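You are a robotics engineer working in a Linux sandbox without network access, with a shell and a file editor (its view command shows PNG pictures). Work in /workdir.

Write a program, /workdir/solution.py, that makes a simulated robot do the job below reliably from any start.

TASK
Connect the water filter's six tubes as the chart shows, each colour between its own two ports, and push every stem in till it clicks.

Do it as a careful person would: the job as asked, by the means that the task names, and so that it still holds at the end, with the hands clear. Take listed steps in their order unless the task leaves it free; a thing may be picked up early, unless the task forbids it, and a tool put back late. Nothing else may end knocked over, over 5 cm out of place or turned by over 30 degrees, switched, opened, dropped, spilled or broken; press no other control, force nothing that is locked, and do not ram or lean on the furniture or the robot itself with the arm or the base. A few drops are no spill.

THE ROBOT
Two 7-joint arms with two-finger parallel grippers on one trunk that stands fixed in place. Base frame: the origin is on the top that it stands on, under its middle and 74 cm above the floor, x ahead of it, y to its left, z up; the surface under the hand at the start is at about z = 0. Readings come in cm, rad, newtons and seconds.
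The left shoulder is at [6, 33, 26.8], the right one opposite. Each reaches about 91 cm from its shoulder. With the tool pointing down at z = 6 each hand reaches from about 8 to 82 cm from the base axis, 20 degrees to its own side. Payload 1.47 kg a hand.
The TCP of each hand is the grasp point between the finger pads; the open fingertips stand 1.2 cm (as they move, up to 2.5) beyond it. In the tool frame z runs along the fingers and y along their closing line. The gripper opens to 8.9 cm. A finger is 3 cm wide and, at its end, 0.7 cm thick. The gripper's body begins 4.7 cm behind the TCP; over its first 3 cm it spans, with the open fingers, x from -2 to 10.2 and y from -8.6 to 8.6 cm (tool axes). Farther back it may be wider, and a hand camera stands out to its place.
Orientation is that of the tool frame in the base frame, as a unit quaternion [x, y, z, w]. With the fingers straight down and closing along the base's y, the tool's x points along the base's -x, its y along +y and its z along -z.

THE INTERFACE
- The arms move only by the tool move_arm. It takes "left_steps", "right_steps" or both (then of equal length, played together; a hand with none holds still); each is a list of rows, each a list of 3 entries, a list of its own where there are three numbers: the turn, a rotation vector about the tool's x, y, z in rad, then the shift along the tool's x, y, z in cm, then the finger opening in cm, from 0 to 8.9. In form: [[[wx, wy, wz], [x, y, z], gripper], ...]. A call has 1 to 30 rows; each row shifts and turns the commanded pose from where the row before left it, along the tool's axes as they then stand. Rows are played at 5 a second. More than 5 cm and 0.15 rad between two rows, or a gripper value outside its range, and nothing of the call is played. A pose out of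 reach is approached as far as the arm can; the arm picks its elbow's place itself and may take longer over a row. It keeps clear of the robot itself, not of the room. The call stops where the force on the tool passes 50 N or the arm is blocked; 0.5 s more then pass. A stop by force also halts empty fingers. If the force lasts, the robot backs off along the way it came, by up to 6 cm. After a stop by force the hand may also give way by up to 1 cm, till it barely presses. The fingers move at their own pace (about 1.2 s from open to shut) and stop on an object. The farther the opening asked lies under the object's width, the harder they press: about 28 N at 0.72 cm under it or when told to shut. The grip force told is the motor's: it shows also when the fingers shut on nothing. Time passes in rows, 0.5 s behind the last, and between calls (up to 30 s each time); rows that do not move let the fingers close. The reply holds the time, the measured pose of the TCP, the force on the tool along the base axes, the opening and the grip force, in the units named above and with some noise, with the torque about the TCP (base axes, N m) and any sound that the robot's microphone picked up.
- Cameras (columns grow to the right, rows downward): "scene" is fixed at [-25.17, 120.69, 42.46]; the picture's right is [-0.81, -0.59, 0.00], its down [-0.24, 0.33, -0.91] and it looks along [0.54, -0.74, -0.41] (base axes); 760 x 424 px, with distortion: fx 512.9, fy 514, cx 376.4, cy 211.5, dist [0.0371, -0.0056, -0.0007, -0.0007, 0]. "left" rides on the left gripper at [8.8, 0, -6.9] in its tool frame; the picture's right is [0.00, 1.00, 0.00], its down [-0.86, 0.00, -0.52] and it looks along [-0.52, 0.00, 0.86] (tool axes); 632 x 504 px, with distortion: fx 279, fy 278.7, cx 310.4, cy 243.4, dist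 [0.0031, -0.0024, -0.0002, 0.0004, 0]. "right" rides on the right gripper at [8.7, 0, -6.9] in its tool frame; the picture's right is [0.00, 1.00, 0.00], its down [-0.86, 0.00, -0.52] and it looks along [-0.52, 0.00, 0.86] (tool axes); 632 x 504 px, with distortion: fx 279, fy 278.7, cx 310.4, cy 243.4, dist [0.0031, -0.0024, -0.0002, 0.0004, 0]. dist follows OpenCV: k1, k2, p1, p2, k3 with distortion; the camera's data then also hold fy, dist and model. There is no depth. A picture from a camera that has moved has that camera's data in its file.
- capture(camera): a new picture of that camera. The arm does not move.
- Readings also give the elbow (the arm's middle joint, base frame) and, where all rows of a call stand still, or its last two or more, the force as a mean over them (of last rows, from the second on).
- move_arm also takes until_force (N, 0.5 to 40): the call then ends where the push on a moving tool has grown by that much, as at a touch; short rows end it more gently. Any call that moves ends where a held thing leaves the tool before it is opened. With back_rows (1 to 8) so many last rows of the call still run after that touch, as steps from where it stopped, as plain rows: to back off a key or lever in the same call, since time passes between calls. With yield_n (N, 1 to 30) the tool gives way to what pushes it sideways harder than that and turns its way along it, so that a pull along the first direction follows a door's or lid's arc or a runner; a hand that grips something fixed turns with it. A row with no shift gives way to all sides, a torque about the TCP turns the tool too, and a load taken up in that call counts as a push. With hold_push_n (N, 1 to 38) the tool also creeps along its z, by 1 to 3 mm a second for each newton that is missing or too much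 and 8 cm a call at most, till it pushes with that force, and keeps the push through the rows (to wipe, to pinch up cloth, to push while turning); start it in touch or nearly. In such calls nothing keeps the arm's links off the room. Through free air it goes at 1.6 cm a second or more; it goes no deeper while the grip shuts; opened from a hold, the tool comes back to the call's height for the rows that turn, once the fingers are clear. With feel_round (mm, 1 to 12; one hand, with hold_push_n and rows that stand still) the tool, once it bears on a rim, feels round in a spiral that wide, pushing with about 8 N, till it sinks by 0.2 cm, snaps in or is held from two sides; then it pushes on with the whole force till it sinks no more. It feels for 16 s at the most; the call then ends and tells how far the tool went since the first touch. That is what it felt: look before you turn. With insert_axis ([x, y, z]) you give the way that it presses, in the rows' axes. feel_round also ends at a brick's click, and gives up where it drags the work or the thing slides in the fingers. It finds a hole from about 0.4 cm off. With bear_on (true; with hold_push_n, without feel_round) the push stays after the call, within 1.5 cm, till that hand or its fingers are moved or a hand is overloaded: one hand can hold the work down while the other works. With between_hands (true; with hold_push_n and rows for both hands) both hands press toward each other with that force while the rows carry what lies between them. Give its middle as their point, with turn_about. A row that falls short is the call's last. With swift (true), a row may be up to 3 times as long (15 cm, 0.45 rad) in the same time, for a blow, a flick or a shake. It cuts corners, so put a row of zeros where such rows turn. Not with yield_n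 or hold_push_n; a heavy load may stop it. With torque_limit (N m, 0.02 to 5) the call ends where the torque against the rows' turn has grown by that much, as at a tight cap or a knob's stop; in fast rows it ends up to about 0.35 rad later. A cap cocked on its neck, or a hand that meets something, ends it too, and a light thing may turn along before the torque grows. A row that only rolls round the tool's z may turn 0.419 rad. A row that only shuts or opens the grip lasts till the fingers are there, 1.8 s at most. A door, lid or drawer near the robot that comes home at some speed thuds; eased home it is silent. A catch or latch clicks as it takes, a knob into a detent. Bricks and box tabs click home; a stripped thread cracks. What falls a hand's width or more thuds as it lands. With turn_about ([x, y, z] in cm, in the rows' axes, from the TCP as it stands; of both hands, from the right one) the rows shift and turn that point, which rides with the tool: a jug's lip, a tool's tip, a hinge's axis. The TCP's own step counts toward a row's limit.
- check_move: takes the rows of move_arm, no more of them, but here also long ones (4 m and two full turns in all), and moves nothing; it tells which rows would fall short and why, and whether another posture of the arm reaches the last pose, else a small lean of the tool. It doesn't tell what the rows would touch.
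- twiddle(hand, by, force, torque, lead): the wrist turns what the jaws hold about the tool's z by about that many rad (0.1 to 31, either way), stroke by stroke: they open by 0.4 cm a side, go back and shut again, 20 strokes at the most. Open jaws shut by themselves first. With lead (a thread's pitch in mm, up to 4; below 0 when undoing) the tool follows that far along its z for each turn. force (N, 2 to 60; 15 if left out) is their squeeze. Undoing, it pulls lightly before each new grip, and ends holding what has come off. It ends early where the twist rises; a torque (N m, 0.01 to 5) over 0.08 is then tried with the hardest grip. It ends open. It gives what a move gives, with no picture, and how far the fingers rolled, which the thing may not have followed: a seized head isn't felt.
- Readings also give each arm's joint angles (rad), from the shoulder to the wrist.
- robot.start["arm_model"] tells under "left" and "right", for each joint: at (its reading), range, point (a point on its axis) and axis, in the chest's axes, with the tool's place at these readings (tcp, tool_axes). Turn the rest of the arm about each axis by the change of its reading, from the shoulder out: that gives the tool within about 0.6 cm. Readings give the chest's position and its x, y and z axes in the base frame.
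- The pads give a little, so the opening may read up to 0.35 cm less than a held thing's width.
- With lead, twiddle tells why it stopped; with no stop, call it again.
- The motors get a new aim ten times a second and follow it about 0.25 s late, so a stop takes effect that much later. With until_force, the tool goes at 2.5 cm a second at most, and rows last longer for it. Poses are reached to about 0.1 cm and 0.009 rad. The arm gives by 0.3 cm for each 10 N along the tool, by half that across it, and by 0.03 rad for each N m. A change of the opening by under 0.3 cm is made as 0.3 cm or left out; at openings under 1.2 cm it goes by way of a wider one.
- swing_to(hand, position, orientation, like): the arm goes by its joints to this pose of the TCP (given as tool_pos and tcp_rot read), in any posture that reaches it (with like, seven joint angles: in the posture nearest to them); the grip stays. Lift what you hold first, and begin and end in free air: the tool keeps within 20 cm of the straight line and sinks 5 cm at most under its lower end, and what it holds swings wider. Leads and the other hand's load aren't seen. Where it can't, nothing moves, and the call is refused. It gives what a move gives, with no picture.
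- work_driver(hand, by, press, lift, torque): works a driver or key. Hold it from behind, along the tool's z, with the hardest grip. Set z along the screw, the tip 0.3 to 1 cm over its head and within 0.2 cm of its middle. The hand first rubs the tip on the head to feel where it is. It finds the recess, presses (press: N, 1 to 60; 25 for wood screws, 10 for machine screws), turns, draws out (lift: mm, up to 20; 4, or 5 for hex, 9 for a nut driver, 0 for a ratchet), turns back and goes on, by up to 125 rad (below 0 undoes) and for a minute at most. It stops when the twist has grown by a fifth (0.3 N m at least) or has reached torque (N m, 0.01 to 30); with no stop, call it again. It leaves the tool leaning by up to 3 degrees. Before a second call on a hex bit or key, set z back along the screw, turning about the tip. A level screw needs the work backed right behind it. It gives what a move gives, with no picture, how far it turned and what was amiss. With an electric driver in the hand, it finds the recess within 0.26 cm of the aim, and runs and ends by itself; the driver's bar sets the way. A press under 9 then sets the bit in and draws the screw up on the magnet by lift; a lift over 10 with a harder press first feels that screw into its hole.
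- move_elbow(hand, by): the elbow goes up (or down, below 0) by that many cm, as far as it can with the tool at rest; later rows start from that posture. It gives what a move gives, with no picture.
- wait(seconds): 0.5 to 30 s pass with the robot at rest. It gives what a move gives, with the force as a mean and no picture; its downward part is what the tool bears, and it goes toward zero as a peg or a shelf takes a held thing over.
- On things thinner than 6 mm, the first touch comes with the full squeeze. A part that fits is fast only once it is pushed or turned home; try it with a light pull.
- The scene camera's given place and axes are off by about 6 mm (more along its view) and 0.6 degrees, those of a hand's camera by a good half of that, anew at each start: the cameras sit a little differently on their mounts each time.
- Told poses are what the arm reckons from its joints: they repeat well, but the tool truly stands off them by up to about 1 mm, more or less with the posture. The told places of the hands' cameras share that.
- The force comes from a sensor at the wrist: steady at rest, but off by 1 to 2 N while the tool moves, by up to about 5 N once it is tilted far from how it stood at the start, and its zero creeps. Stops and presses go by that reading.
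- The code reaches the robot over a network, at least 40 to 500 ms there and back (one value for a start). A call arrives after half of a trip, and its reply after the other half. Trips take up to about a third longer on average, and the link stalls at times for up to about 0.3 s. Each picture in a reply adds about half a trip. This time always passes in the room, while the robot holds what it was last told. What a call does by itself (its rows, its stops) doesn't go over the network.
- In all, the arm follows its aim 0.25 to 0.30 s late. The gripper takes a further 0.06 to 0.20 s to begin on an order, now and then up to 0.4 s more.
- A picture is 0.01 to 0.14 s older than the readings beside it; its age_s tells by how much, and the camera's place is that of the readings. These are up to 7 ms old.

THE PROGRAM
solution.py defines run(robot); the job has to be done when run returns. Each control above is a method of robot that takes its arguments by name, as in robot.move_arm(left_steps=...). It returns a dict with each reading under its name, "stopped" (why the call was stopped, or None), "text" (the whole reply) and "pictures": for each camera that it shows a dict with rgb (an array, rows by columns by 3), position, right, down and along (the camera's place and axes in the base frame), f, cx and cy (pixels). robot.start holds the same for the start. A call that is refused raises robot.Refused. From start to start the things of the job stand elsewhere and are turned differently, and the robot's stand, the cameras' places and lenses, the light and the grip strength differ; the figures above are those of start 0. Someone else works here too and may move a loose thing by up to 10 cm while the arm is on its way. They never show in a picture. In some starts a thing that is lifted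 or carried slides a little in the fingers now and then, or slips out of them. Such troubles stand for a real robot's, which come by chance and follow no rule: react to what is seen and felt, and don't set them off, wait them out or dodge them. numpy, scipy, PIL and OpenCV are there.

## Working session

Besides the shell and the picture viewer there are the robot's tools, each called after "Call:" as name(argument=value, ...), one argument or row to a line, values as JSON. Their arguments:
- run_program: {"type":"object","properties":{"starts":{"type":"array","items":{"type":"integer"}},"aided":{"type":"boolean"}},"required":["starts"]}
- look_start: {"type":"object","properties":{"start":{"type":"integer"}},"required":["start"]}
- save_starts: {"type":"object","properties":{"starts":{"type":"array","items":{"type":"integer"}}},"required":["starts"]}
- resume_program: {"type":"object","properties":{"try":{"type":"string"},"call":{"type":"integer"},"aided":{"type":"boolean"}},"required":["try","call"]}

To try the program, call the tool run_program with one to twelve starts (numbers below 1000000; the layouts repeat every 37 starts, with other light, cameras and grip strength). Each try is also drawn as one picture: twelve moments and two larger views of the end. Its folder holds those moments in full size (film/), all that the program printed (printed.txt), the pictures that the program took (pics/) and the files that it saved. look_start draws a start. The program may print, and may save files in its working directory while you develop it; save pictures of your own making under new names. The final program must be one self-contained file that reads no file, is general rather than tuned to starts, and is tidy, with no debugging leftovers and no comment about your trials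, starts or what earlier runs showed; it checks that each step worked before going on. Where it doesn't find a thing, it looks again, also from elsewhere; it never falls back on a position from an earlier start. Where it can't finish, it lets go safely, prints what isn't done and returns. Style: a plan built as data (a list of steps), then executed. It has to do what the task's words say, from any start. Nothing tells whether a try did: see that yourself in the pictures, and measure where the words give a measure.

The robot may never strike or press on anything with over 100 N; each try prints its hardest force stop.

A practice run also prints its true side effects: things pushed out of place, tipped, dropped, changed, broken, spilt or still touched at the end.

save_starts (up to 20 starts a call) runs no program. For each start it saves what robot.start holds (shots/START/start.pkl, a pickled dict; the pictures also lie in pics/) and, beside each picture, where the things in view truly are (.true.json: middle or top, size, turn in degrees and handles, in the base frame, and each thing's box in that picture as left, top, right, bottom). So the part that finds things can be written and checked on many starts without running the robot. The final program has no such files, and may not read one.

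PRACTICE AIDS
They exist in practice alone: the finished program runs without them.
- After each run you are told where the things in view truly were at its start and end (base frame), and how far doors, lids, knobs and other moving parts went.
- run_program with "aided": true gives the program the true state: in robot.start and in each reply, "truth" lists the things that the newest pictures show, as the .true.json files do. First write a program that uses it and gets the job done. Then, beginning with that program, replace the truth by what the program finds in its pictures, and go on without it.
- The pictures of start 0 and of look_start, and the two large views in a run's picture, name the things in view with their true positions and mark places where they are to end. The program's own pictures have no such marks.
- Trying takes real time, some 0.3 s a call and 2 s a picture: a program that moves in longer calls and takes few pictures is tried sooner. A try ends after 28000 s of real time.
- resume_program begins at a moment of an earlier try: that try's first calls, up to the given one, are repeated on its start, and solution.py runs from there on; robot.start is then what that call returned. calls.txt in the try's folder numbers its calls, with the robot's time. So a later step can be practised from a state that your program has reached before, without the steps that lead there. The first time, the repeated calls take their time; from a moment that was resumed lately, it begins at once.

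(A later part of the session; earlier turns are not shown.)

```bash
cd /workdir; cat src/c_view.py src/d_board.py src/h_room.py
```

```text
# ---------------------------------------------------------------- pictures

def camera_pose(picture):
    """Where the camera is told to be."""
    return pose(Rot.from_matrix(np.array([picture["right"], picture["down"], picture["along"]]).T).as_matrix(),
                picture["position"])


class View:
    """A picture with the place it was taken from."""

    def __init__(self, picture, width, mount, correction):
        self.rgb = picture["rgb"].astype(np.float32)
        self.focus = np.array([picture["f"], picture["fy"]])
        self.centre = np.array([picture["cx"], picture["cy"]])
        self.dist = np.array(picture["dist"], float)
        self.told, self.width = camera_pose(picture), width
        self.tool = self.told @ np.linalg.inv(mount)
        self.correct(correction)
        self.open = self.past_hand()

    def past_hand(self):
        """A mask of the pixels that look past the hand's own fingers and body."""
        mask = np.zeros(self.rgb.shape[:2], np.uint8)
        mask[2:-2, 2:-2] = 1
        w = self.width / 2
        tip = FINGERTIP - 1.3 * (self.width / 8.9) ** 3
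        parts = [[(x, y, z) for x, z in ((2.5, -4.5), (-2.5, -4.5), (4.2, -7.5)) for y in (-5.6, 5.6)]]
        for side in (-1, 1):
            for near, far, low, high in ((-0.08, 0.8, -1.2, 0.08), (-0.08, 1.45, -6.5, -0.9)):
                parts.append([(x, side * (w + y), tip + z) for x in (-1.6, 1.6) for y in (near, far) for z in (low, high)])
            parts.append([(x, side * (w + y), tip + z) for x in (-1.6, 1.6)
                          for y, z in ((1.3, -3.8), (5.4, -6.4), (5.4, -8.5), (0, -8.5))])
        for corners in parts:
            pixels, _ = self.project(place(self.tool, np.array(corners)))
            cv2.fillConvexPoly(mask, cv2.convexHull(np.round(pixels).astype(np.int32)), 0)
        return mask.astype(np.float32)

    def correct(self, correction):
        self.pose = self.told @ correction
        self.eye = self.pose[:3, 3]

    def project(self, points):
        """Pixels and depths of points."""
        local = (points - self.eye) @ self.pose[:3, :3]
        depth = np.maximum(local[..., 2], 0.5)
        x, y = np.clip(local[..., 0] / depth, -2, 2), np.clip(local[..., 1] / depth, -2, 2)
        k1, k2, p1, p2, k3 = self.dist
        r2 = x * x + y * y
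        radial = 1 + r2 * (k1 + r2 * (k2 + r2 * k3))
        bent = np.stack([x * radial + 2 * p1 * x * y + p2 * (r2 + 2 * x * x),
                         y * radial + p1 * (r2 + 2 * y * y) + 2 * p2 * x * y], -1)
        return bent * self.focus + self.centre, depth

    def shows(self, pixels):
        """Whether the pixels are in the picture and not behind the hand."""
        return sample(self.open, pixels) > 0.99

    def rays(self, pixels):
        """Directions in which the pixels look."""
        matrix = np.array([[self.focus[0], 0, self.centre[0]], [0, self.focus[1], self.centre[1]], [0, 0, 1]])
        flat = cv2.undistortPoints(np.asarray(pixels, float).reshape(-1, 1, 2), matrix, self.dist)[:, 0]
        return unit(np.c_[flat, np.ones(len(flat))] @ self.pose[:3, :3].T).reshape(np.shape(pixels)[:-1] + (3,))


def sample(image, pixels):
    """The image's values at any array of pixels."""
    flat = np.asarray(pixels, np.float32).reshape(-1, 2)
    padded = np.resize(flat, (-(-len(flat) // 1024), 1024, 2))
    values = cv2.remap(image, padded, None, cv2.INTER_LINEAR, borderMode=cv2.BORDER_REPLICATE)
    return values.reshape((-1,) + image.shape[2:])[:len(flat)].reshape(np.shape(pixels)[:-1] + image.shape[2:])


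def level_grid(low, high, step, z):
    """Points on a level plane, as an array of x by y by 3."""
    x, y = np.meshgrid(np.arange(low[0], high[0] + step / 2, step), np.arange(low[1], high[1] + step / 2, step),
                       indexing="ij")
    return np.stack([x, y, np.full_like(x, z)], -1)


# ---------------------------------------------------------------- finding the board

def bore_likeness(view, grid):
    """How much each point of a level grid looks like the middle of an empty port."""
    step = grid[1, 0, 0] - grid[0, 0, 0]
    pixels, _ = view.project(grid)
    grey = sample(view.rgb.mean(2), pixels)
    n = int(round(0.68 / step))
    radius = np.hypot(*np.mgrid[-n:n + 1, -n:n + 1]) * step
    disc = (radius <= 0.68).astype(np.float32)
    disc /= disc.sum()
    ideal = ndimage.gaussian_filter(np.clip((radius - BORE_RADIUS) / step + 0.5, 0, 1), 0.06 / step)
    ideal = (ideal - (ideal * disc).sum()).astype(np.float32)
    mean = cv2.filter2D(grey, -1, disc)
    spread = np.maximum(cv2.filter2D(grey * grey, -1, disc) - mean * mean, 0) + 9
    likeness = cv2.filter2D(grey, -1, ideal * disc) / np.sqrt(spread * (ideal * ideal * disc).sum())
    return likeness * view.shows(pixels)


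def board_pose(x, y, z, yaw):
    return pose(rotation(UP * yaw), [x, y, z])


def port_points(board):
    return place(board, np.array([(x, y, PORT_TOP) for x, y in PORTS.values()]))


def find_board(view):
    """The board's rough pose from one picture that shows all of it, or None."""
    step, layout = 0.1, np.array(list(PORTS.values()))
    grid = level_grid((5, 5), (60, 90), step, PORT_TOP)
    likeness = ndimage.maximum_filter(np.clip(bore_likeness(view, grid), 0, 1) ** 2, 5)
    best = (0, None)
    for yaw in np.radians(np.arange(-25, 25, 0.5)):
        offsets = np.round(layout @ rotation(UP * yaw)[:2, :2].T / step).astype(int)
        total = sum(np.roll(likeness, -offset, (0, 1)) for offset in offsets)
        i, j = np.unravel_index(total.argmax(), total.shape)
        if total[i, j] > best[0]:
            best = (total[i, j], (*grid[i, j, :2], 0, yaw))
    return np.array(best[1]) if best[0] > 5.5 else None


def find_bore(view, port, reach):
    """The pixel of a port's middle, looked for within reach of where it should be, or None."""
    step, margin = 0.05, 14
    grid = level_grid(port - reach - margin * step, port + reach + margin * step, step, port[2])
    likeness = bore_likeness(view, grid)[margin:-margin, margin:-margin]
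    i, j = np.unravel_index(likeness.argmax(), likeness.shape)
    if likeness[i, j] < 0.85 or min(i, j) < 1 or max(i, j) > min(likeness.shape) - 2:
        return None
    finer = [(a - c) / (2 * (a - 2 * b + c)) for a, b, c in (likeness[i - 1:i + 2, j], likeness[i, j - 1:j + 2])]
    return view.project(grid[i + margin, j + margin] + step * np.array([*finer, 0]))[0]


def calibrate(views, rough):
    """The board's pose and the camera's true seat on the hand, from the ports as seen from several sides."""
    values = np.r_[rough, np.zeros(6)]

    def apply(values):
        correction = pose(rotation(values[7:]), values[4:7])
        for view in views:
            view.correct(correction)
        return board_pose(*values[:4]), correction

    def misses(values):
        ports = port_points(apply(values)[0])
        seen = [view.project(ports[k])[0] - pixel for view, k, pixel in sightings]
        return np.concatenate(seen + [values[2:3] / 0.1, values[4:7] / 1.0, values[7:] / 0.03])

    for reach in (1.5, 0.4):
        ports = port_points(apply(values)[0])
        sightings = [(view, k, find_bore(view, port, reach)) for view in views for k, port in enumerate(ports)]
        sightings = [s for s in sightings if s[2] is not None]
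        if len(sightings) < 4 * len(views):
            raise Trouble("too few ports are seen")
        fit = least_squares(misses, values, loss="cauchy", f_scale=reach + 0.1, x_scale="jac")
        values = fit.x
    if np.median(np.abs(fit.fun)) > 0.6:
        raise Trouble("the pictures of the ports do not agree")
    return apply(values)




def chart_pose(x, y, yaw):
    """The chart's frame: at the middle of its foot, x up its face and z out of it."""
    lean = rotation([0, CHART_LEAN - np.pi / 2, 0])
    return pose(turns(UP, yaw) @ lean, np.stack([x, y, np.full_like(x, 0.6)], -1))


def find_chart(view, board):
    """The pose of the chart's stand beyond the board, from its pale outline against the table."""
    pale = 1 - np.clip((view.rgb[..., 0] - view.rgb[..., 2]) / (view.rgb[..., 0] + 10) / 0.3, 0, 1)
    half = CHART_WIDTH / 2
    edge = [(0, y, 0) for y in np.linspace(-half, half, 24)] + [(x, y, 0) for y in (-half, half) for x in range(1, 13)]
    inward = [(1, 0, 0)] * 24 + [(0, 1, 0)] * 12 + [(0, -1, 0)] * 12
    best = np.r_[place(board, np.array([[16, 0, 0]]))[0, :2], 0]
    for reach, steps in (((5, 12, 0.2), (26, 41, 17)), ((0.6, 1.0, 0.03), (9, 9, 9))):
        tried = best + np.stack(np.meshgrid(*[np.linspace(-r, r, n) for r, n in zip(reach, steps)]), -1).reshape(-1, 3)
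        charts = chart_pose(*tried.T)
        inside, outside = [view.project(place(charts, edge + way * np.array(inward)))[0] for way in (0.5, -0.6)]
        scores = ((sample(pale, inside) - sample(pale, outside)) * view.shows(inside) * view.shows(outside)).sum(1)
        best = tried[scores.argmax()]
    if scores.max() < 10:
        raise Trouble("the chart's stand is not seen")
    return chart_pose(*best)
# ---------------------------------------------------------------- what stands in the arm's way

# Boxes in the board's frame to keep out of: the parts and the chart of the work place next to this one.
NEXT_BENCH = [((-15, -110, 0), (14, -46.3, 8.3)), ((13, -110, 0), (40, -49.5, 29))]


def to_cylinder(radial, axial):
    return np.hypot(np.maximum(radial, 0), np.maximum(axial, 0)) + np.minimum(np.maximum(radial, axial), 0)


def arch(start, start_way, end, end_way, length):
    """A smooth line of this length that leaves start one way and comes to end another."""
    t = np.linspace(0, 1, 41)[:, None]
    lines = [(1 - t) ** 3 * start + 3 * (1 - t) ** 2 * t * (start + pull * start_way)
             + 3 * (1 - t) * t ** 2 * (end - pull * end_way) + t ** 3 * end
             for pull in np.linspace(0.15, 0.9, 31) * length]
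    misses = [abs(np.linalg.norm(np.diff(line, axis=0), axis=1).sum() - length) for line in lines]
    return resampled(lines[int(np.argmin(misses))], 0.5)


class Room:
    """The firm things round the board, and the tubes, which give way."""

    def __init__(self, board, chart):
        self.board, self.chart = board, chart
        self.ports = dict(zip(PORTS, port_points(board)))
        self.filled = set()
        self.tubes = {}

    def outlet(self, port):
        """Where the tube leaves a plug that sits in this port."""
        return self.ports[port] + UP * (PLUG - STEM)

    def distance(self, points):
        """How far the points are from anything firm."""
        local = place(np.linalg.inv(self.board), points)
        x, y, z = np.moveaxis(local, -1, 0)
        found = [z, to_box(local, (-BOARD_HALF[0], -BOARD_HALF[1], -1), (*BOARD_HALF, BOARD_TOP))]
        for middle, radius in CARTRIDGES:
            found.append(to_cylinder(np.hypot(y - middle, z - BOARD_TOP - 0.1 - radius) - radius, np.abs(x) - CARTRIDGE_HALF))
        for name, (px, py) in PORTS.items():
            top = PORT_TOP + (PLUG - STEM) * (name in self.filled)
            found.append(to_cylinder(np.hypot(x - px, y - py) - POST_RADIUS, z - top))
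        half = CHART_WIDTH / 2 + 0.5
        found.append(to_box(place(np.linalg.inv(self.chart), points), (-20, -half, -25), (CHART_HEIGHT + 0.5, half, 0.5)))
        found += [to_box(local, low, high) for low, high in NEXT_BENCH]
        found += [to_segment(points, 0 * UP, 70 * UP) - 3, to_box(points, (-12, -5, 0), (6, 5, 14))]  # the robot's trunk
        return np.min(found, 0)

    def brushing(self, middles, radii, tubes):
        """How deep balls reach into the given tubes, summed over the tubes."""
        total = np.zeros(middles.shape[:-2])
        for line in tubes:
            gap = cKDTree(line).query(middles, distance_upper_bound=10)[0] - radii - TUBE_RADIUS
            total += np.clip(0.8 - gap.min(-1), 0, None)
        return total

    def others(self, colour):
        return [line for name, line in self.tubes.items() if name != colour]


class Planner:
    """Judges poses and paths of the hand, and finds postures for them."""

    def __init__(self, kinematics, room):
        self.kinematics, self.room = kinematics, room

    def hand_room(self, poses, width):
        """What the hand has to spare at each pose; the fingers may come closer to things than its body."""
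        balls = hand_balls(width)
        gaps = self.room.distance(place(poses, balls[:, :3])) - balls[:, 3]
        return np.minimum(gaps[..., :FINGER_BALLS].min(-1), gaps[..., FINGER_BALLS:].min(-1) - 0.5)

    def hand_brushing(self, poses, width, tubes):
        balls = hand_balls(width)
        return self.room.brushing(place(poses, balls[:, :3]), balls[:, 3], tubes)

    def arm_room(self, q):
        """What the arm has to spare in each posture, from the room and from itself."""
        T, points, axes = self.kinematics.forward(q)
        middles, radii = arm_balls(points, axes)
        spare = (self.room.distance(middles) - radii).min(-1)
        hand = hand_balls(3.0)[FINGER_BALLS - 2:]
        middles = np.concatenate([place(T, hand[:, :3]), middles[:, :2]], 1)
        radii = np.r_[hand[:, 3], radii[:2]]
        shoulder, pivot, elbow = points[:, None, 0], axes[:, None, 1], points[:, None, 2]
        for a, b, radius in ((shoulder * [1, 1, 0], shoulder, 7.5), (shoulder - 7 * pivot, shoulder + 7 * pivot, 7),
                             (shoulder, elbow, 7)):
            spare = np.minimum(spare, (to_segment(middles, a, b) - radius - radii).min(-1))
        return spare

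    def strain(self, q):
        """A price for postures near the joints' stops, near things or with a straight wrist or elbow."""
        slack, spare = self.kinematics.slack(q), self.arm_room(q)
        price = (6 * np.maximum(0.6 - slack, 0) ** 2 + 0.05 * np.maximum(4 - spare, 0) ** 2
                 + 6 * np.maximum(0.4 - np.abs(q[:, 5]), 0) + 3 * np.maximum(0.8 - q[:, 3], 0))
        return np.where((slack < 0.2) | (spare < 0.5), np.inf, price)

    def postures(self, paths, near, lead=0):
        """For each path of poses: the best postures along it and their price.

        They are sought at the pose numbered lead, and followed from there to both ends.
        """
        seeds = self.kinematics.seeds(paths[:, lead])
        seeds = np.concatenate([seeds, np.tile(near, (len(paths), 1, 1))], 1)
        owner = np.repeat(np.arange(len(paths)), seeds.shape[1])
        q, reached = self.kinematics.solve(paths[owner, lead], seeds.reshape(-1, 7))
        price = np.where(reached, self.strain(q), np.inf)
        track = np.repeat(q[:, None], paths.shape[1], 1)
        steps = [(k, k - 1) for k in range(lead + 1, paths.shape[1])] + [(k, k + 1) for k in range(lead - 1, -1, -1)]
        for k, before in steps:
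            live = np.flatnonzero(np.isfinite(price))
            if len(live) == 0:
                break
            q, reached = self.kinematics.solve(paths[owner[live], k], track[live, before], rounds=8, ease=0.15)
            smooth = np.abs(q - track[live, before]).max(1) < 0.9
            price[live] = np.where(reached & smooth, np.maximum(price[live], self.strain(q)), np.inf)
            track[live, k] = q
        price = (price + 0.03 * np.abs(track[:, 0] - near).sum(1)).reshape(len(paths), -1)
        best = price.argmin(1) + np.arange(len(paths)) * seeds.shape[1]
        return track[best], price.min(1)

    def ranked(self, paths, prices, near, lead=0, batch=40):
        """Yields (price, number, postures) of the paths that the arm can follow, roughly cheapest first."""
        order = [k for k in np.argsort(prices) if np.isfinite(prices[k])]
        found = []
        while order or found:
            if order and (not found or prices[order[0]] < found[0][0] - 0.5):
                some, order = order[:batch], order[batch:]
                tracks, strains = self.postures(paths[some], near, lead)
                found += [(prices[k] + s, k, t) for k, s, t in zip(some, strains, tracks) if np.isfinite(s)]
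                found.sort(key=lambda entry: entry[:2])
            else:
                yield found.pop(0)

    def swing_price(self, a, b, width, tubes, lowest):
        """A price for going straight from posture a to b by the joints."""
        q = np.linspace(a, b, int(np.abs(b - a).max() / 0.07) + 2)
        poses = self.kinematics.forward(q)[0]
        for spare, wanted in ((self.hand_room(poses, width), 3), (self.arm_room(q), 2), (poses[:, 2, 3] - lowest, 0)):
            if spare.min() < min(wanted, *(end - 0.2 * abs(end) - 0.1 for end in spare[[0, -1]])):
                return np.inf
        brushing = self.hand_brushing(poses, width + 2, tubes)
        return np.abs(b - a).max() + 10 * max(0, brushing.max() - max(brushing[0], brushing[-1]))

    def route(self, a, b, width, tubes, lowest=0.0):
        """Postures to pass through from a to b, b last, or None."""
        direct = self.swing_price(a, b, width, tubes, lowest)
        if direct < np.abs(b - a).max() + 0.5:
            return [b]
        ends = []
        for q in (a, b):
            here = self.kinematics.forward(q[None])[0][0]
            moves = [UP * 8, UP * 16, UP * 26, UP * 8 - 8 * here[:3, 2], UP * 20 - 5 * here[:3, 2],
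                     UP * 15 + [8, 8, 0]]
            lifted, reached = self.kinematics.solve(shifted(here, np.array(moves)), np.tile(q, (len(moves), 1)), 20)
            ends.append([q] + list(lifted[reached]))
        away = [self.swing_price(a, q, width, tubes, lowest) for q in ends[0]]
        back = [self.swing_price(q, b, width, tubes, lowest) for q in ends[1]]
        best = (direct, [b])
        for p, first in zip(ends[0], away):
            for q, last in zip(ends[1], back):
                high = (p + q) / 2
                high[1:4] = -0.5, 0, 1.6
                for middle in ([], [high]):
                    stops = [p, *middle, q]
                    if first + last + np.abs(np.diff(stops, axis=0)).max(1).sum() < best[0]:
                        price = first + last + sum(self.swing_price(u, v, width, tubes, lowest)
                                                   for u, v in zip(stops, stops[1:]))
                        if price < best[0]:
                            best = (price, [s for s in stops if s is not a and s is not b] + [b])
        return best[1] if np.isfinite(best[0]) else None
```

```bash
cd /workdir; cat src/i_arm.py src/j_grasp.py src/k_push.py
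```

```text
# ---------------------------------------------------------------- moving the arm

def tool_pose(reply, hand="left"):
    return pose(Rot.from_quat(reply[hand + "_tcp_rot"]).as_matrix(), reply[hand + "_tool_pos"])


def rows_through(start, poses, width, stride, turn=0.12):
    """Rows for move_arm that go straight from pose to pose, stride cm at most each."""
    rows = []
    for goal in poses:
        spin = Rot.from_matrix(start[:3, :3].T @ goal[:3, :3]).as_rotvec()
        way = goal[:3, 3] - start[:3, 3]
        n = max(1, int(np.ceil(max(np.linalg.norm(way) / stride, np.linalg.norm(spin) / turn))))
        rows += [[(spin / n).tolist(), (way @ start[:3, :3] @ rotation(spin * k / n) / n).tolist(), width]
                 for k in range(n)]
        start = goal
    return rows


class Arm:
    """The left arm, its gripper and its camera."""

    def __init__(self, robot):
        self.robot, self.reply = robot, robot.start
        self.kinematics = Kinematics(robot.start)
        self.aim = self.pose
        self.opening = float(np.clip(self.reply["left_width"], 0, 8.9))
        self.mount = np.linalg.inv(self.pose) @ camera_pose(robot.start["pictures"]["left"])
        self.correction = np.eye(4)
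        self.sounds = ""

    pose = property(lambda self: tool_pose(self.reply))
    joints = property(lambda self: np.array(self.reply["left_joint angles"]))
    width = property(lambda self: self.reply["left_width"])
    force = property(lambda self: np.array(self.reply.get("left_mean force", self.reply["left_wrist_force"])))

    def call(self, name, **arguments):
        self.reply = getattr(self.robot, name)(**arguments)
        self.sounds += " " + str(self.reply.get("heard", ""))
        return self.reply["stopped"]

    def still(self, n):
        return [[[0, 0, 0], [0, 0, 0], self.opening]] * n

    def glide(self, poses, stride=3.0, turn=0.12, rest=0, **options):
        """Moves straight through the poses. Tells whether it came to the last without a stop."""
        rows = rows_through(self.aim, poses, self.opening, stride, turn) + self.still(rest)
        for first in range(0, len(rows), 30):
            if self.call("move_arm", left_steps=rows[first:first + 30], **options):
                self.aim = self.pose
                return False
        self.aim = poses[-1]
        if "out of reach" in self.reply["text"]:
            self.aim = self.pose
            return np.linalg.norm(self.pose[:3, 3] - poses[-1][:3, 3]) < 0.3
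        return True

    def nudge(self, way, stride=3.0, **options):
        return self.glide([shifted(self.aim, way)], stride, **options)

    def can_glide(self, poses):
        rows = rows_through(self.aim, poses, self.opening, 50, 0.8)
        return "every row is in reach" in self.robot.check_move(left_steps=rows[:30])["text"]

    def swing(self, q, goal=None):
        """Goes by the joints to a posture, or to the goal pose in a posture like it."""
        goal = self.kinematics.forward(q[None])[0][0] if goal is None else goal
        try:
            stopped = self.call("swing_to", hand="left", position=goal[:3, 3].tolist(),
                                orientation=Rot.from_matrix(goal[:3, :3]).as_quat().tolist(), like=q.tolist())
        except self.robot.Refused:
            return False
        self.aim = self.pose if stopped else goal
        return not stopped

    def grip(self, opening):
        if opening != self.opening or abs(self.width - opening) > 0.3:
            self.opening = opening
            self.call("move_arm", left_steps=self.still(1))

    def rest(self, seconds=0.5):
        self.call("wait", seconds=seconds)

    def look(self):
        self.rest()
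        picture = self.robot.capture(camera="left")["pictures"]["left"]
        return View(picture, self.width, self.mount, self.correction)

    def viewpoint(self, eye, target, foot):
        """Tool poses that put the camera at eye and show the target above the fingers, the picture's foot as given."""
        along = unit(np.subtract(target, eye))
        camera = frame(eye, along, np.cross(foot, along)) @ pose(rotation([-0.28, 0, 0]), np.zeros(3))
        return camera @ np.linalg.inv(self.mount @ self.correction)

    def park_other_hand(self):
        here = tool_pose(self.reply, "right")
        high = pose(here[:3, :3], [here[0, 3] - 4, here[1, 3], 45])
        rows = rows_through(here, [high, pose(here[:3, :3], [30, -32, 45])], 8.9, 4.5)
        self.call("move_arm", right_steps=rows)


# ---------------------------------------------------------------- choosing grasps and ways

SHUT, LOOSE, AJAR = 1.4, 2.0, 2.6  # the fingers' gap on a plug, to leave one, and to pass over one
HOVER = 1.5                        # the tip's height over a port before it is aimed


def hold_pose(lean, depth, jut):
    """A plug's pose in the tool frame, with its x toward the hand.

    The plug leans from the fingers' line toward the camera, its axis lies depth inside their
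    outermost corner, and its sleeve juts out past their foremost one.
    """
    along = np.array([np.sin(lean), 0, np.cos(lean)])
    side = np.sign(lean) * np.array([np.cos(lean), 0, -np.sin(lean)])
    corners = np.array([[-FINGER_HALF, 0, FINGERTIP], [FINGER_HALF, 0, FINGERTIP]])
    tip = along * ((corners @ along).max() + jut + STEM) + side * ((corners @ side).min() + depth)
    return frame(tip, along, side)


# Holds with their prices: for a plug that lies on the table, and for one in the air.
LOW_HOLDS = [(hold_pose(np.radians(lean), 0.6, jut), price + extra)
             for lean, price in ((27, 0), (34, 0.6)) for jut, extra in ((-0.2, 0), (0.15, 1.0))]
AIR_HOLDS = [(hold_pose(np.radians(lean), depth, jut), price + 1.5 * (jut - 0.2))
             for lean, depth, price in ((32, 1.7, 0), (45, 1.6, 0), (60, 1.5, 0.3), (-50, 1.6, 0.3), (-62, 1.5, 0), (-75, 1.5, 0))
             for jut in (0.2, 0.7)]


def about_axis(plug, angles):
    """The plug's frame, turned about its own axis by each of the angles."""
    return plug @ pose(turns(UP, angles), np.zeros(3))


def over_port(port, sides, height):
    """Poses of a plug that points down at a port, with the hand on these sides of it."""
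    return frame(port + UP * height, -UP, heading(sides))


def way_down(port, sides, aside):
    """Poses of a plug from high up to its seat; it starts tilted, so that its tube hangs away from the hand."""
    tilted = over_port(port + aside, sides, 27) @ pose(rotation([0, np.radians(40), 0]), np.zeros(3))
    return np.stack([tilted, over_port(port + 0.7 * aside, sides, 19), over_port(port + 0.3 * aside, sides, 9),
                     over_port(port, sides, HOVER), over_port(port, sides, -STEM)], 1)


def backed_off(plugs, distance):
    """The plugs' frames, moved toward the side on which the hand is."""
    return shifted(plugs, distance * plugs[..., :3, 0])


def rear(plugs):
    return plugs[..., :3, 3] - PLUG * plugs[..., :3, 2]


def swung(v, a, b):
    """The vectors v, turned the shortest way that takes direction a to direction b."""
    middle = unit(a + b)
    v = v - 2 * a * (v * a).sum(-1, keepdims=True)
    return v - 2 * middle * (v * middle).sum(-1, keepdims=True)


def bend_over(starts, goals, outlet, length, lifts, long_way, steps=9):
    """Paths for the free plug of a tube that leaves the outlet upward, and the twist that each ends with."""
    t = np.linspace(0, 1, steps + 1)
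    spin = Rot.from_matrix(goals[:, :3, :3] @ starts[:, :3, :3].transpose(0, 2, 1)).as_rotvec()
    spin = spin - 2 * np.pi * unit(spin) * long_way[:, None]
    R = rotation((spin[:, None] * t[:, None]).reshape(-1, 3)).reshape(len(starts), -1, 3, 3) @ starts[:, None, :3, :3]
    first, last = rear(starts) - outlet, rear(goals) - outlet

    def blend(a, b):
        return a[:, None] * (1 - t) + b[:, None] * t

    chord = length * np.sinc(angle_between(R[..., 2], UP) / (2 * np.pi))
    chord += blend(np.linalg.norm(first, axis=1) - chord[:, 0], np.linalg.norm(last, axis=1) - chord[:, -1])
    chord = np.minimum(chord, np.maximum(chord[:, :1], length - 1.5))
    polar = blend(angle_between(first, UP), angle_between(last, UP))
    bump = np.sin(np.pi * t) ** 0.6
    polar = np.maximum(polar - lifts[:, None] * bump / chord, 0.4 * polar)
    early = first + 6 * R[:, steps // 3, :, 2]
    begin, end = np.arctan2(early[:, 1], early[:, 0]), np.arctan2(last[:, 1], last[:, 0])
    way = heading(blend(begin, begin + (end - begin + np.pi) % (2 * np.pi) - np.pi))
    ends = chord[..., None] * (np.sin(polar)[..., None] * way + np.cos(polar)[..., None] * UP)
    ends += (first - ends[:, 0])[:, None] * (1 - t)[:, None] ** 2
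    at_outlet = swung(swung(R[..., 0], R[..., 2], unit(ends)), unit(ends), UP)
    twist = np.unwrap(np.arctan2(at_outlet[..., 1], at_outlet[..., 0]))
    return pose(R, outlet + ends + PLUG * R[..., 2]), twist[:, -1] - twist[:, 0]


def tightness(spare, wanted):
    """A price for having less room than wanted."""
    return np.where(spare < 0.03, np.inf, 4 * np.maximum(1 - spare / wanted, 0) ** 2)


class Chooser:
    """Picks how to take a plug and bring it to its port."""

    def __init__(self, planner):
        self.planner, self.room = planner, planner.room

    def grasp_prices(self, plugs, hold, colour):
        """Prices for taking the plug from the x side of each of these frames."""
        tools = np.stack([backed_off(plugs, d) for d in (0, 1.5, 4)], 1) @ np.linalg.inv(hold)
        spare = self.planner.hand_room(tools, AJAR).min(1)
        balls = hand_balls(AJAR)
        middles, others = place(tools, balls[:, :3]), self.room.others(colour)
        fingers = self.room.brushing(middles[..., :FINGER_BALLS, :], balls[:FINGER_BALLS, 3], others)
        body = self.room.brushing(middles[..., FINGER_BALLS:, :], balls[FINGER_BALLS:, 3], self.room.tubes.values())
        return tightness(spare, 0.1) + 8 * fingers.max(1) ** 2 + 1.5 * body.max(1)

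    def seat_prices(self, port, sides, hold, colour, toward):
        """Prices for pushing the plug home with the hand on these sides, its tube bending toward a direction."""
        plugs = np.stack([over_port(self.room.ports[port], sides, h) for h in (-STEM, HOVER)], 1)
        tools = np.concatenate([plugs, backed_off(plugs[:, 1:], 2.5)], 1) @ np.linalg.inv(hold)
        spare = np.minimum(self.planner.hand_room(tools[:, :2], SHUT).min(1), self.planner.hand_room(tools, LOOSE).min(1))
        brushing = self.planner.hand_brushing(tools, AJAR, self.room.others(colour)).max(1)
        facing = heading(sides) @ unit(toward)
        return tightness(spare, 0.4) + 1.2 * brushing + 0.5 * (1 + facing) + 6 * np.maximum(facing, 0) ** 2

    def first_ends(self, colour, plugs, port, other_port, near):
        """Yields ways to pick a loose tube up and plug it in: price, hold, plug frame, its postures, the way down."""
        sides = np.radians(np.arange(0, 360, 15))
        toward = self.room.ports[other_port] - self.room.ports[port]
        outward = unit((self.room.ports[port] - self.planner.kinematics.points[0]) * [1, 1, 0])
        found, asides = [], [0 * outward, 12 * outward, -10 * outward]
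        for hold, price in LOW_HOLDS:
            down = np.concatenate([way_down(self.room.ports[port], sides, aside) for aside in asides]) @ np.linalg.inv(hold)
            seat = np.concatenate([self.seat_prices(port, sides, hold, colour, toward) + 0.3 * k for k in range(len(asides))])
            seat += tightness(self.planner.hand_room(down[:, :3], SHUT).min(1), 2)
            seat += 0.5 * self.planner.hand_brushing(down[:, :3], SHUT, self.room.others(colour)).max(1)
            best = next(self.planner.ranked(down, seat, near, lead=4, batch=12), None)
            if best is None:
                continue
            frames = np.concatenate([about_axis(frame(p[:3, 3], p[:3, 2], UP), np.radians([0, -15, 15, -30, 30])) for p in plugs])
            prices = self.grasp_prices(frames, hold, colour) + 3 * (1 - frames[:, 2, 0])
            paths = np.stack([backed_off(frames, 6), frames, shifted(frames, UP * 12)], 1) @ np.linalg.inv(hold)
            for cost, k, postures in self.planner.ranked(paths, prices, near, lead=1):
                found.append((price + cost + best[0], hold, frames[k], postures, down[best[1]], best[2]))
        return sorted(found, key=lambda way: way[0])

    def second_ends(self, colour, plug, port, first_port, near, holds=AIR_HOLDS, frames=None):
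        """Yields ways to take the free plug and bend it over to its port: price, hold, path of the plug, postures."""
        angles = np.radians(np.arange(0, 360, 15))
        frames = about_axis(plug, angles) if frames is None else frames
        outlet, goals = self.room.outlet(first_port), over_port(self.room.ports[port], angles, HOVER)
        toward = self.room.ports[first_port] - self.room.ports[port]
        options = []
        for number, (hold, price) in enumerate(holds):
            taking = self.reachable(frames @ np.linalg.inv(hold), self.grasp_prices(frames, hold, colour), near)
            seating = self.reachable(goals @ np.linalg.inv(hold), self.seat_prices(port, angles, hold, colour, toward), near)
            options += [(price + a + b + 0.04 * lift, number, i, j, lift, long_way)
                        for i, a in taking for j, b in seating for lift in (1.5, 6, 12) for long_way in (0, 1)]
        if not options:
            return
        options = np.array(sorted(options)[:6000])
        prices, (numbers, i, j) = options[:, 0], options[:, 1:4].T.astype(int)
        paths, twist = bend_over(frames[i], goals[j], outlet, LENGTHS[colour], options[:, 4], options[:, 5])
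        sweep = len(paths[0]) * Rot.from_matrix(paths[:, 1, :3, :3] @ paths[:, 0, :3, :3].transpose(0, 2, 1)).magnitude()
        prices = prices + 0.3 * twist ** 2 + 0.3 * sweep + np.where((np.abs(twist) > 3.7) | (sweep > 4.3), np.inf, 0)
        some = np.argsort(prices)[:900]
        paths, prices, numbers, twist = paths[some], prices[some], numbers[some], twist[some]
        paths = np.concatenate([backed_off(paths[:, :1], 6), paths, shifted(paths[:, -1:], -UP * (HOVER + STEM))], 1)
        tools = paths @ np.linalg.inv([hold for hold, _ in holds])[numbers, None]
        between, others = tools[:, 2:-2], self.room.others(colour)
        body = paths[:, 2:-2, None, :3, 3] - paths[:, 2:-2, None, :3, 2] * np.array([0.3, 2.3, 4])[:, None]
        prices = prices + tightness(self.planner.hand_room(between, SHUT).min(1), 1.5)
        prices += tightness(self.room.distance(body).min((1, 2)) - 0.4, 1.0)
        prices += 0.6 * self.planner.hand_brushing(between, SHUT, others).max(1)
        prices += 4 * self.room.brushing(body, 0.7, others).max(1)
        for price, k, postures in self.planner.ranked(tools, prices, near, lead=len(tools[0]) - 1):
            yield price, holds[numbers[k]][0], paths[k], postures, twist[k]

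    def reachable(self, tools, prices, near):
        """Numbers and prices of the tool poses that the arm can take up."""
        some = np.flatnonzero(prices < min(prices.min() + 8, 30))
        if len(some) == 0:
            return []
        strain = self.planner.postures(tools[some, None], near)[1]
        return [(k, prices[k] + 0.3 * s) for k, s in zip(some, strain) if np.isfinite(s)]

    def viewpoint(self, arm, target, eyes, prices, opening):
        """The best pose and posture to see the target from one of these eyes, or None."""
        rays = target + (eyes - target)[:, None] * np.linspace(0.15, 0.9, 16)[:, None]
        hidden = self.room.distance(rays).min(1) < 0.3
        first, second = across(unit(target - eyes))
        roll = np.radians(np.arange(0, 360, 30))[:, None, None]
        tools = arm.viewpoint(eyes, target, np.cos(roll) * first + np.sin(roll) * second).reshape(-1, 4, 4)
        prices = np.tile(prices + 5 * hidden, len(roll)) + tightness(self.planner.hand_room(tools, opening) - 1.5, 2)
        prices += 6 * self.planner.hand_brushing(tools, opening + 3, self.room.tubes.values())
        prices += 0.6 * Rot.from_matrix(tools[:, :3, :3] @ arm.pose[:3, :3].T).magnitude()
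        for _, k, postures in self.planner.ranked(tools[:, None], prices, arm.joints, batch=16):
            yield tools[k], postures[0]
# ---------------------------------------------------------------- putting a held plug into its port

class Search:
    """Where the bore may be, as reckoned for the tip, from how deep the stem got at each touch."""

    def __init__(self, spread):
        xy, z = np.arange(-1.0, 1.01, 0.04), np.arange(-0.6, 0.61, 0.05)
        self.cells = np.stack(np.meshgrid(xy, xy, z, indexing="ij"), -1)
        distance = np.einsum("...i,ij,...j", self.cells, np.linalg.inv(spread), self.cells)
        self.odds = (1 + distance / 5) ** -4

    def best(self):
        chance = ndimage.gaussian_filter(self.odds.sum(2), 2)
        i, j = np.unravel_index(chance.argmax(), chance.shape)
        near = self.odds[max(i - 2, 0):i + 3, max(j - 2, 0):j + 3].sum((0, 1))
        return np.r_[self.cells[i, j, 0, :2], near @ self.cells[0, 0, :, 2] / near.sum()]

    def touched(self, tip):
        """Takes in a touch that ended with the tip here, outside the bore."""
        miss = np.linalg.norm(self.cells[..., :2] - tip[:2], axis=-1)
        sunk = np.interp(miss, [0.12, 0.32], [0.2, 0.0])
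        fits = np.exp(-0.5 * ((self.cells[..., 2] - sunk - tip[2]) / 0.05) ** 2) + 0.01
        self.odds *= fits * np.interp(miss, [0.07, 0.17], [0.03, 1]) * np.interp(miss, [0.95, 1.2], [1, 0.05])
        self.odds = ndimage.gaussian_filter(self.odds / self.odds.sum(), (0.5, 0.5, 0.3))


def feel_for_bore(arm, port, hold, spread):
    """Touches the port lightly, here and there, till the stem sinks in."""
    search, level = Search(spread), arm.aim
    for _ in range(16):
        guess = search.best()
        above = shifted(level, port + guess + 0.35 * UP - (level @ hold)[:3, 3])
        arm.glide([shifted(arm.aim, UP * max(0, above[2, 3] - arm.aim[2, 3])), above], 0.5, rest=1)
        miss = (above - arm.pose)[:3, 3] * [1, 1, 0]
        free = arm.nudge(0.6 * miss - 1.3 * UP, 0.05, until_force=4.5)
        tip = (arm.pose @ hold)[:3, 3] - port
        note("  probe", guess, "->", tip, free, arm.force)
        if free or tip[2] < guess[2] - 0.5:
            return
        search.touched(tip)
    raise Trouble("the bore was not found")


def push_home(arm, port, hold, unloaded):
    """Pushes the stem on, giving way to forces from the side, till it clicks."""
    arm.sounds, pushing = "", np.zeros(3)
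    for _ in range(18):
        aside = np.clip(0.012 * pushing * [1, 1, 0], -0.08, 0.08)
        arm.nudge(aside - 0.22 * UP, 0.12, rest=2)
        pushing = arm.force - unloaded
        depth = port[2] - (arm.pose @ hold)[2, 3]
        note("  push %.2f" % depth, pushing, arm.sounds.strip(), arm.width)
        if "snap" in arm.sounds or "click" in arm.sounds:
            return True
        if pushing[2] > 42 or depth > STEM + 0.9:
            break
    return False
```

```bash
cd /workdir; cat src/m_job.py dev/aid.py dev/r3.py
```

```text
# ---------------------------------------------------------------- the job's steps

# Eye, target and the heading of the picture's foot, in the board's frame, for the views of its ports.
PORT_VIEWS = [((-6, 9, 31), (-2, 7, 6), 0), ((1, 2, 31), (0, 7, 6), 70), ((1, 14, 31), (0, 7, 6), -70),
              ((7, 0, 33), (0, 2, 6), -150), ((1, -3, 31), (0, -8, 6), -80), ((-5, -9, 31), (-1, -7, 6), 0)]
GRID = np.stack(np.meshgrid(*[np.array([0, -1, 1])] * 3), -1).reshape(-1, 3)


class Job:
    def __init__(self, robot):
        self.arm = Arm(robot)
        self.hold = None
        self.backdrop = {}

    # ---- getting about

    def travel(self, q, goal=None, lowest=0.0, colour=None):
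        """Swings the arm to a posture by a free way. Tells whether there was one."""
        stops = self.planner.route(self.arm.joints, q, self.arm.opening, self.room.others(colour), lowest)
        return stops is not None and all(self.arm.swing(stop, goal if stop is q else None) for stop in stops)

    def follow(self, postures, tools):
        for q, tool in zip(postures, tools):
            if not self.arm.swing(q, tool):
                raise Trouble("the arm did not get through")

    def view_from(self, target, eyes, prices):
        """A picture of the target from the best of these eyes that the arm gets to."""
        for _, (tool, q) in zip(range(4), self.chooser.viewpoint(self.arm, target, eyes, prices, self.arm.opening)):
            if self.travel(q, tool):
                view = self.arm.look()
                view.stand = (q, tool)
                return view
        raise Trouble("no place to look from")

    def view_near(self, target, eye):
        return self.view_from(target, eye + 4.0 * GRID, 0.7 * np.abs(GRID).sum(1))

    def views_of_plug(self, plug, angles):
        """Close pictures of a plug from these angles round its axis."""
        middle, views = plug[:3, 3] - 2.5 * plug[:3, 2], []
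        for angle in angles:
            wanted = about_axis(plug, np.radians(angle))[:3, :3] @ unit([1, 0, 0.15])
            ways = unit(wanted + 0.3 * np.r_[GRID, 2.5 * GRID[1:]])
            prices = 6 * angle_between(ways, wanted) ** 2 + 8 * np.maximum(np.abs(ways @ plug[:3, 2]) - 0.5, 0)
            for view in views:
                prices += 12 * np.maximum(0.5 - angle_between(ways, view.eye - middle), 0)
            views.append(self.view_from(middle, np.r_[middle + 18 * ways, middle + 23 * ways], np.r_[prices, prices + 1]))
        return views

    def views_over(self, port):
        """Pictures from above of all the room in which a tube that sits in this port may hang."""
        target = (self.room.ports[port] + self.room.board[:3, 3]) / 2 * [1, 1, 0] + 12 * UP
        target[1] = self.room.ports[port][1]
        return [self.view_near(target, target + offset) for offset in ((-12, -16, 38), (-12, 16, 38), (12, 0, 42))]

    # ---- steps

    def make_room(self):
        self.arm.park_other_hand()
        self.arm.opening = 0.0
        self.arm.nudge(UP * max(0, 38 - self.arm.aim[2, 3]))

    def survey(self):
        arm = self.arm
        arm.glide([arm.viewpoint((25, 48, 45), (26, 48, 6), heading(0.0))], 4.5, 0.14)
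        views = [arm.look()]
        rough = find_board(views[0])
        self.furnish(board_pose(*rough), views[0])
        for eye, target, foot in PORT_VIEWS:
            eye, target = place(self.room.board, np.array([eye, target]))
            tool = arm.viewpoint(eye, target, heading(rough[3] + np.radians(foot)))
            postures, price = self.planner.postures(tool[None, None], arm.joints)
            if np.isfinite(price[0]) and self.travel(postures[0, 0], tool):
                views.append(arm.look())
        board, arm.correction = calibrate(views, rough)
        self.furnish(board, views[0])

    def furnish(self, board, overview):
        self.room = Room(board, find_chart(overview, board))
        self.planner = Planner(self.arm.kinematics, self.room)
        self.chooser = Chooser(self.planner)

    def first_end(self, colour, port, other_port):
        arm = self.arm
        self.backdrop[colour] = self.views_over(port)
        plugs = self.find_loose(colour)
        ways = self.chooser.first_ends(colour, plugs, port, other_port, arm.joints)
        if not ways:
            raise Trouble("no way to take it")
        price, hold, plug, postures, down, down_postures = ways[0]
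        note("first", colour, port, price, hold, plug, down[-1] @ hold, postures[1], down_postures[-1])
        plug = self.look_closer(colour, plug, (-25, 25))
        self.take(colour, plug, hold, postures[0])
        self.lift(colour)
        if not self.travel(down_postures[0], down[0], lowest=28, colour=colour):
            raise Trouble("no free way for the arm")
        self.follow(down_postures[1:-1], down[1:-1])
        self.insert(colour, port)
        self.room.tubes[colour] = np.linspace(self.room.outlet(port), self.room.outlet(port) + UP * 18, 40)

    def second_end(self, colour, port, first_port):
        arm = self.arm
        plug = self.find_free(colour, first_port)
        way = next(self.chooser.second_ends(colour, plug, port, first_port, arm.joints), None)
        if way is None:
            raise Trouble("no way to take it")
        plug = self.look_closer(colour, way[2][1], (-35, 35, 0))
        way = next(self.chooser.second_ends(colour, plug, port, first_port, arm.joints), None)
        price, hold, path, postures, twist = way
        note("second", colour, port, price, hold, path[1], path[-1], twist, postures[1], postures[-1])
        self.take(colour, path[1], hold, postures[0])
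        self.follow(postures[2:-1], path[2:-1] @ np.linalg.inv(hold))
        self.insert(colour, port)
        self.room.tubes[colour] = arch(self.room.outlet(first_port), UP, self.room.outlet(port), -UP, LENGTHS[colour])

    # ---- their parts

    def take(self, colour, plug, hold, posture):
        arm, from_plug = self.arm, np.linalg.inv(hold)
        if not self.travel(posture, backed_off(plug, 6) @ from_plug):
            raise Trouble("no free way for the arm")
        arm.opening = AJAR
        arm.glide([backed_off(plug, 1.6) @ from_plug], 1.2)
        if not arm.glide([plug @ from_plug], 0.4, until_force=8):
            raise Trouble("the fingers met something")
        arm.grip(0)
        self.hold = hold
        self.watch(colour, True)
        if abs(arm.width - SHUT) > 0.2:
            raise Trouble("the fingers did not get the plug")

    def lift(self, colour):
        self.arm.nudge(UP * 30, 2.5)

    def insert(self, colour, name):
        arm, port = self.arm, self.room.ports[name]
        arm.rest()
        unloaded = arm.force
        self.watch(colour, True)
        side = (arm.aim @ self.hold)[:3, 0]
        feel_for_bore(arm, port, self.hold, 0.08 ** 2 * np.eye(3) + 0.15 ** 2 * np.outer(side, side))
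        if not push_home(arm, port, self.hold, unloaded):
            self.watch(colour, True)
            raise Trouble("no click")
        arm.glide([shifted(arm.aim, UP * 0.03 * max(0, (arm.force - unloaded)[2] - 2))], 0.3)
        self.watch(colour, True)
        arm.grip(LOOSE)
        arm.glide([shifted(arm.aim, 2.5 * side + 3 * UP), shifted(arm.aim, 6 * side + 6 * UP)], 1.3)
        self.room.filled.add(name)
        self.hold = None
        self.watch(colour, True)

import pickle, time, traceback, os
np.set_printoptions(precision=2, suppress=True, linewidth=220)
def az(v): return int(round(np.degrees(np.arctan2(v[1], v[0]))))
def show(a):
    if isinstance(a, np.ndarray) and a.shape == (4, 4):
        return '<%s z az%d pol%d x az%d>' % (np.round(a[:3, 3], 2), az(a[:3, 2]), np.degrees(angle_between(a[:3, 2], UP)), az(a[:3, 0]))
    if isinstance(a, (float, np.floating)): return '%.2f' % a
    return str(a)
NOTES = []
def note(*a):
    NOTES.append(' '.join(show(x) for x in a))
    if __name__ in ('__main__', 'lib'): print(NOTES[-1])
class Spy:
    def __init__(s, robot, first=0):
        s.robot, s.start, s.Refused, s.n, s.log, s.truth = robot, robot.start, robot.Refused, first, [], {}
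        s.known = {}; s.tag = ''; s.take(robot.start)
    def take(s, r):
        new = {}
        for t in r.get('truth') or []: new.setdefault(t['name'], []).append(t)
        s.truth = new
        for k, v in new.items():
            if len(v) == 2: s.known[k] = v; s.known[k.replace('stem plug', 'tube')] = new.get(k.replace('stem plug', 'tube'))
    def __getattr__(s, name):
        def call(**k):
            s.n += 1
            try: r = getattr(s.robot, name)(**k)
            except s.Refused as e:
                note('REFUSED', s.n, name, e); raise
            s.take(r); s.log.append((s.n, name, dict(k, tag=s.tag), {a: b for a, b in r.items() if a != 'pictures'}, {c: {a: b for a, b in p.items() if a != 'rgb'} for c, p in (r.get('pictures') or {}).items()}))
            if r.get('stopped') and 'until_force' not in k: note('STOPPED', s.n, name, r['stopped'])
            if r.get('heard'): note('HEARD', s.n, r['heard'])
            return r
        return call
def true_plugs(truth, colour):
    out = []
    if colour + ' tube' not in truth: return out
    ends = np.array(truth[colour + ' tube'][0]['corners'])
    for p in truth.get(colour + ' stem plug', []):
        c = np.array(p['centre']); e = ends[np.argmin(np.abs(np.linalg.norm(ends - c, axis=1) - 2))]; d = unit(c - e)
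        t, y = np.radians(p['tilt']), np.radians(p['yaw'] - 90)
        cands = [np.sin(t) * heading(np.array(y)) * a + np.cos(t) * UP * b for a in (1, -1) for b in (1, -1)]
        best = min(cands, key=lambda v: angle_between(v, d))
        if angle_between(best, d) < np.radians(5): d = best
        out.append(frame(c + 2.2 * d, d, across(d)[0]))
    return out
class Aided(Job):
    def tag(s, *t): s.arm.robot.tag = ' '.join(map(str, t))
    def views_over(s, port):
        s.tag('before', port); v = Job.views_over(s, port); s.tag(); return v
    def find_loose(s, colour):
        s.tag('zone', colour); y = 80 if colour in ('red', 'green', 'black') else 15
        s.view_near(np.array([31, y, 0]), np.array([31, y, 36])); s.tag()
        truth = s.arm.robot.known
        for c in LENGTHS:
            P = true_plugs(truth, c)
            if len(P) == 2 and max(p[2, 3] for p in P) < 3.5 and min(p[2,3] for p in P) < 2:
                a, b = P
                s.room.tubes[c] = resampled(np.array([a[:3, 3], rear(a), rear(b), b[:3, 3]]), 0.5)
        return true_plugs(truth, colour)
    def find_free(s, colour, port):
        s.tag('after', colour, port); o = s.room.outlet(port)
        for v in s.backdrop[colour]:
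            s.travel(*v.stand); s.arm.look(); note('   free', s.arm.reply['clock'], *true_plugs(s.arm.robot.truth, colour))
        s.tag(); P = true_plugs(s.arm.robot.known, colour)
        p = max(P, key=lambda p: np.linalg.norm(p[:3, 3] - s.room.ports[port]))
        s.room.tubes[colour] = np.r_[arch(o, UP, rear(p), p[:3, 2], LENGTHS[colour]), np.linspace(rear(p), p[:3, 3], 8)]
        return p
    def look_closer(s, colour, plug, angles):
        s.tag('close', colour); s.views_of_plug(plug, angles); s.tag()
        P = true_plugs(s.arm.robot.truth, colour); p = min(P, key=lambda p: np.linalg.norm(p[:3, 3] - plug[:3, 3])); note('   closer', s.arm.reply['clock'], p)
        return frame(p[:3, 3], p[:3, 2], plug[:3, 0])
    def watch(s, colour, picture=False):
        s.tag('held' if s.hold is not None else 'left', colour); s.arm.robot.capture(camera='left'); s.tag()
        P = true_plugs(s.arm.robot.truth, colour)
        if s.hold is None or not P: note('  plugs', *P); return
        want = s.arm.pose @ s.hold; p = min(P, key=lambda p: np.linalg.norm(p[:3, 3] - want[:3, 3]))
        note('  in hand', s.arm.robot.n, 'tip', (p[:3, 3] - want[:3, 3]) @ want[:3, :3], 'ang', np.degrees(p[:3, 2] @ want[:3, :2]), 'F', s.arm.force, np.array(s.arm.reply['left_moment']), 'w', s.arm.width, 'q', s.arm.joints, 't', s.arm.reply['clock'])
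class Pk(pickle.Pickler):
    def persistent_id(s, o): return o.__name__ if isinstance(o, type) and globals().get(o.__name__) is o and o.__module__ == Job.__module__ else None
class Upk(pickle.Unpickler):
    def persistent_load(s, n): return globals()[n]
def start_number(robot):
    return next((n for n, f in pickle.load(open('/workdir/dev/fs.pkl', 'rb')).items() if f == list(robot.start['right_tool_pos']) + list(robot.start['left_tool_pos'])), -1)
def execute(robot, plan, cls, state=None):
    spy = Spy(robot); t0 = time.time()
    if state:
        job, spy.n, spy.known = Upk(open(state, 'rb')).load(); job.arm.robot = spy; job.__class__ = cls
    else: job = cls(spy)
    try:
        for step, *args in plan:
            note('==', step, *args, 'at call', spy.n, 'clock', job.arm.reply['clock'], 'real', time.time() - t0)
            getattr(job, step)(*args)
            job.arm.robot = None; reply = job.arm.reply; job.arm.reply = {a: b for a, b in reply.items() if a != 'pictures'}
            Pk(open('state%d.pkl' % spy.n, 'wb')).dump((job, spy.n, spy.known)); job.arm.robot = spy
            open('notes.txt', 'w').write('\n'.join(NOTES) + '\n')
        print('all steps done')
    except Exception:
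        note(traceback.format_exc()); print(step, args, traceback.format_exc().strip().split('\n')[-1])
    finally:
        pickle.dump(spy.log, open('log.pkl', 'wb')); open('notes.txt', 'w').write('\n'.join(NOTES) + '\n')
def both(c, a, b): return [('first_end', c, a, b), ('second_end', c, b, a)]
EXP = {5: both('green','membrane in','carbon out') + both('red','sediment in','supply'),
       13: both('yellow','carbon in','sediment out'),
       1: both('white','polisher out','faucet'), 0: both('blue','membrane pure','polisher in'), 2: both('blue','polisher in','membrane pure'),
       4: both('black','drain','membrane waste'), 8: both('white','faucet','polisher out'), 9: both('red','supply','sediment in'), 10: both('black','membrane waste','drain')}
def run(robot):
    execute(robot, [('make_room',), ('survey',)] + EXP[start_number(robot)], Aided)
```

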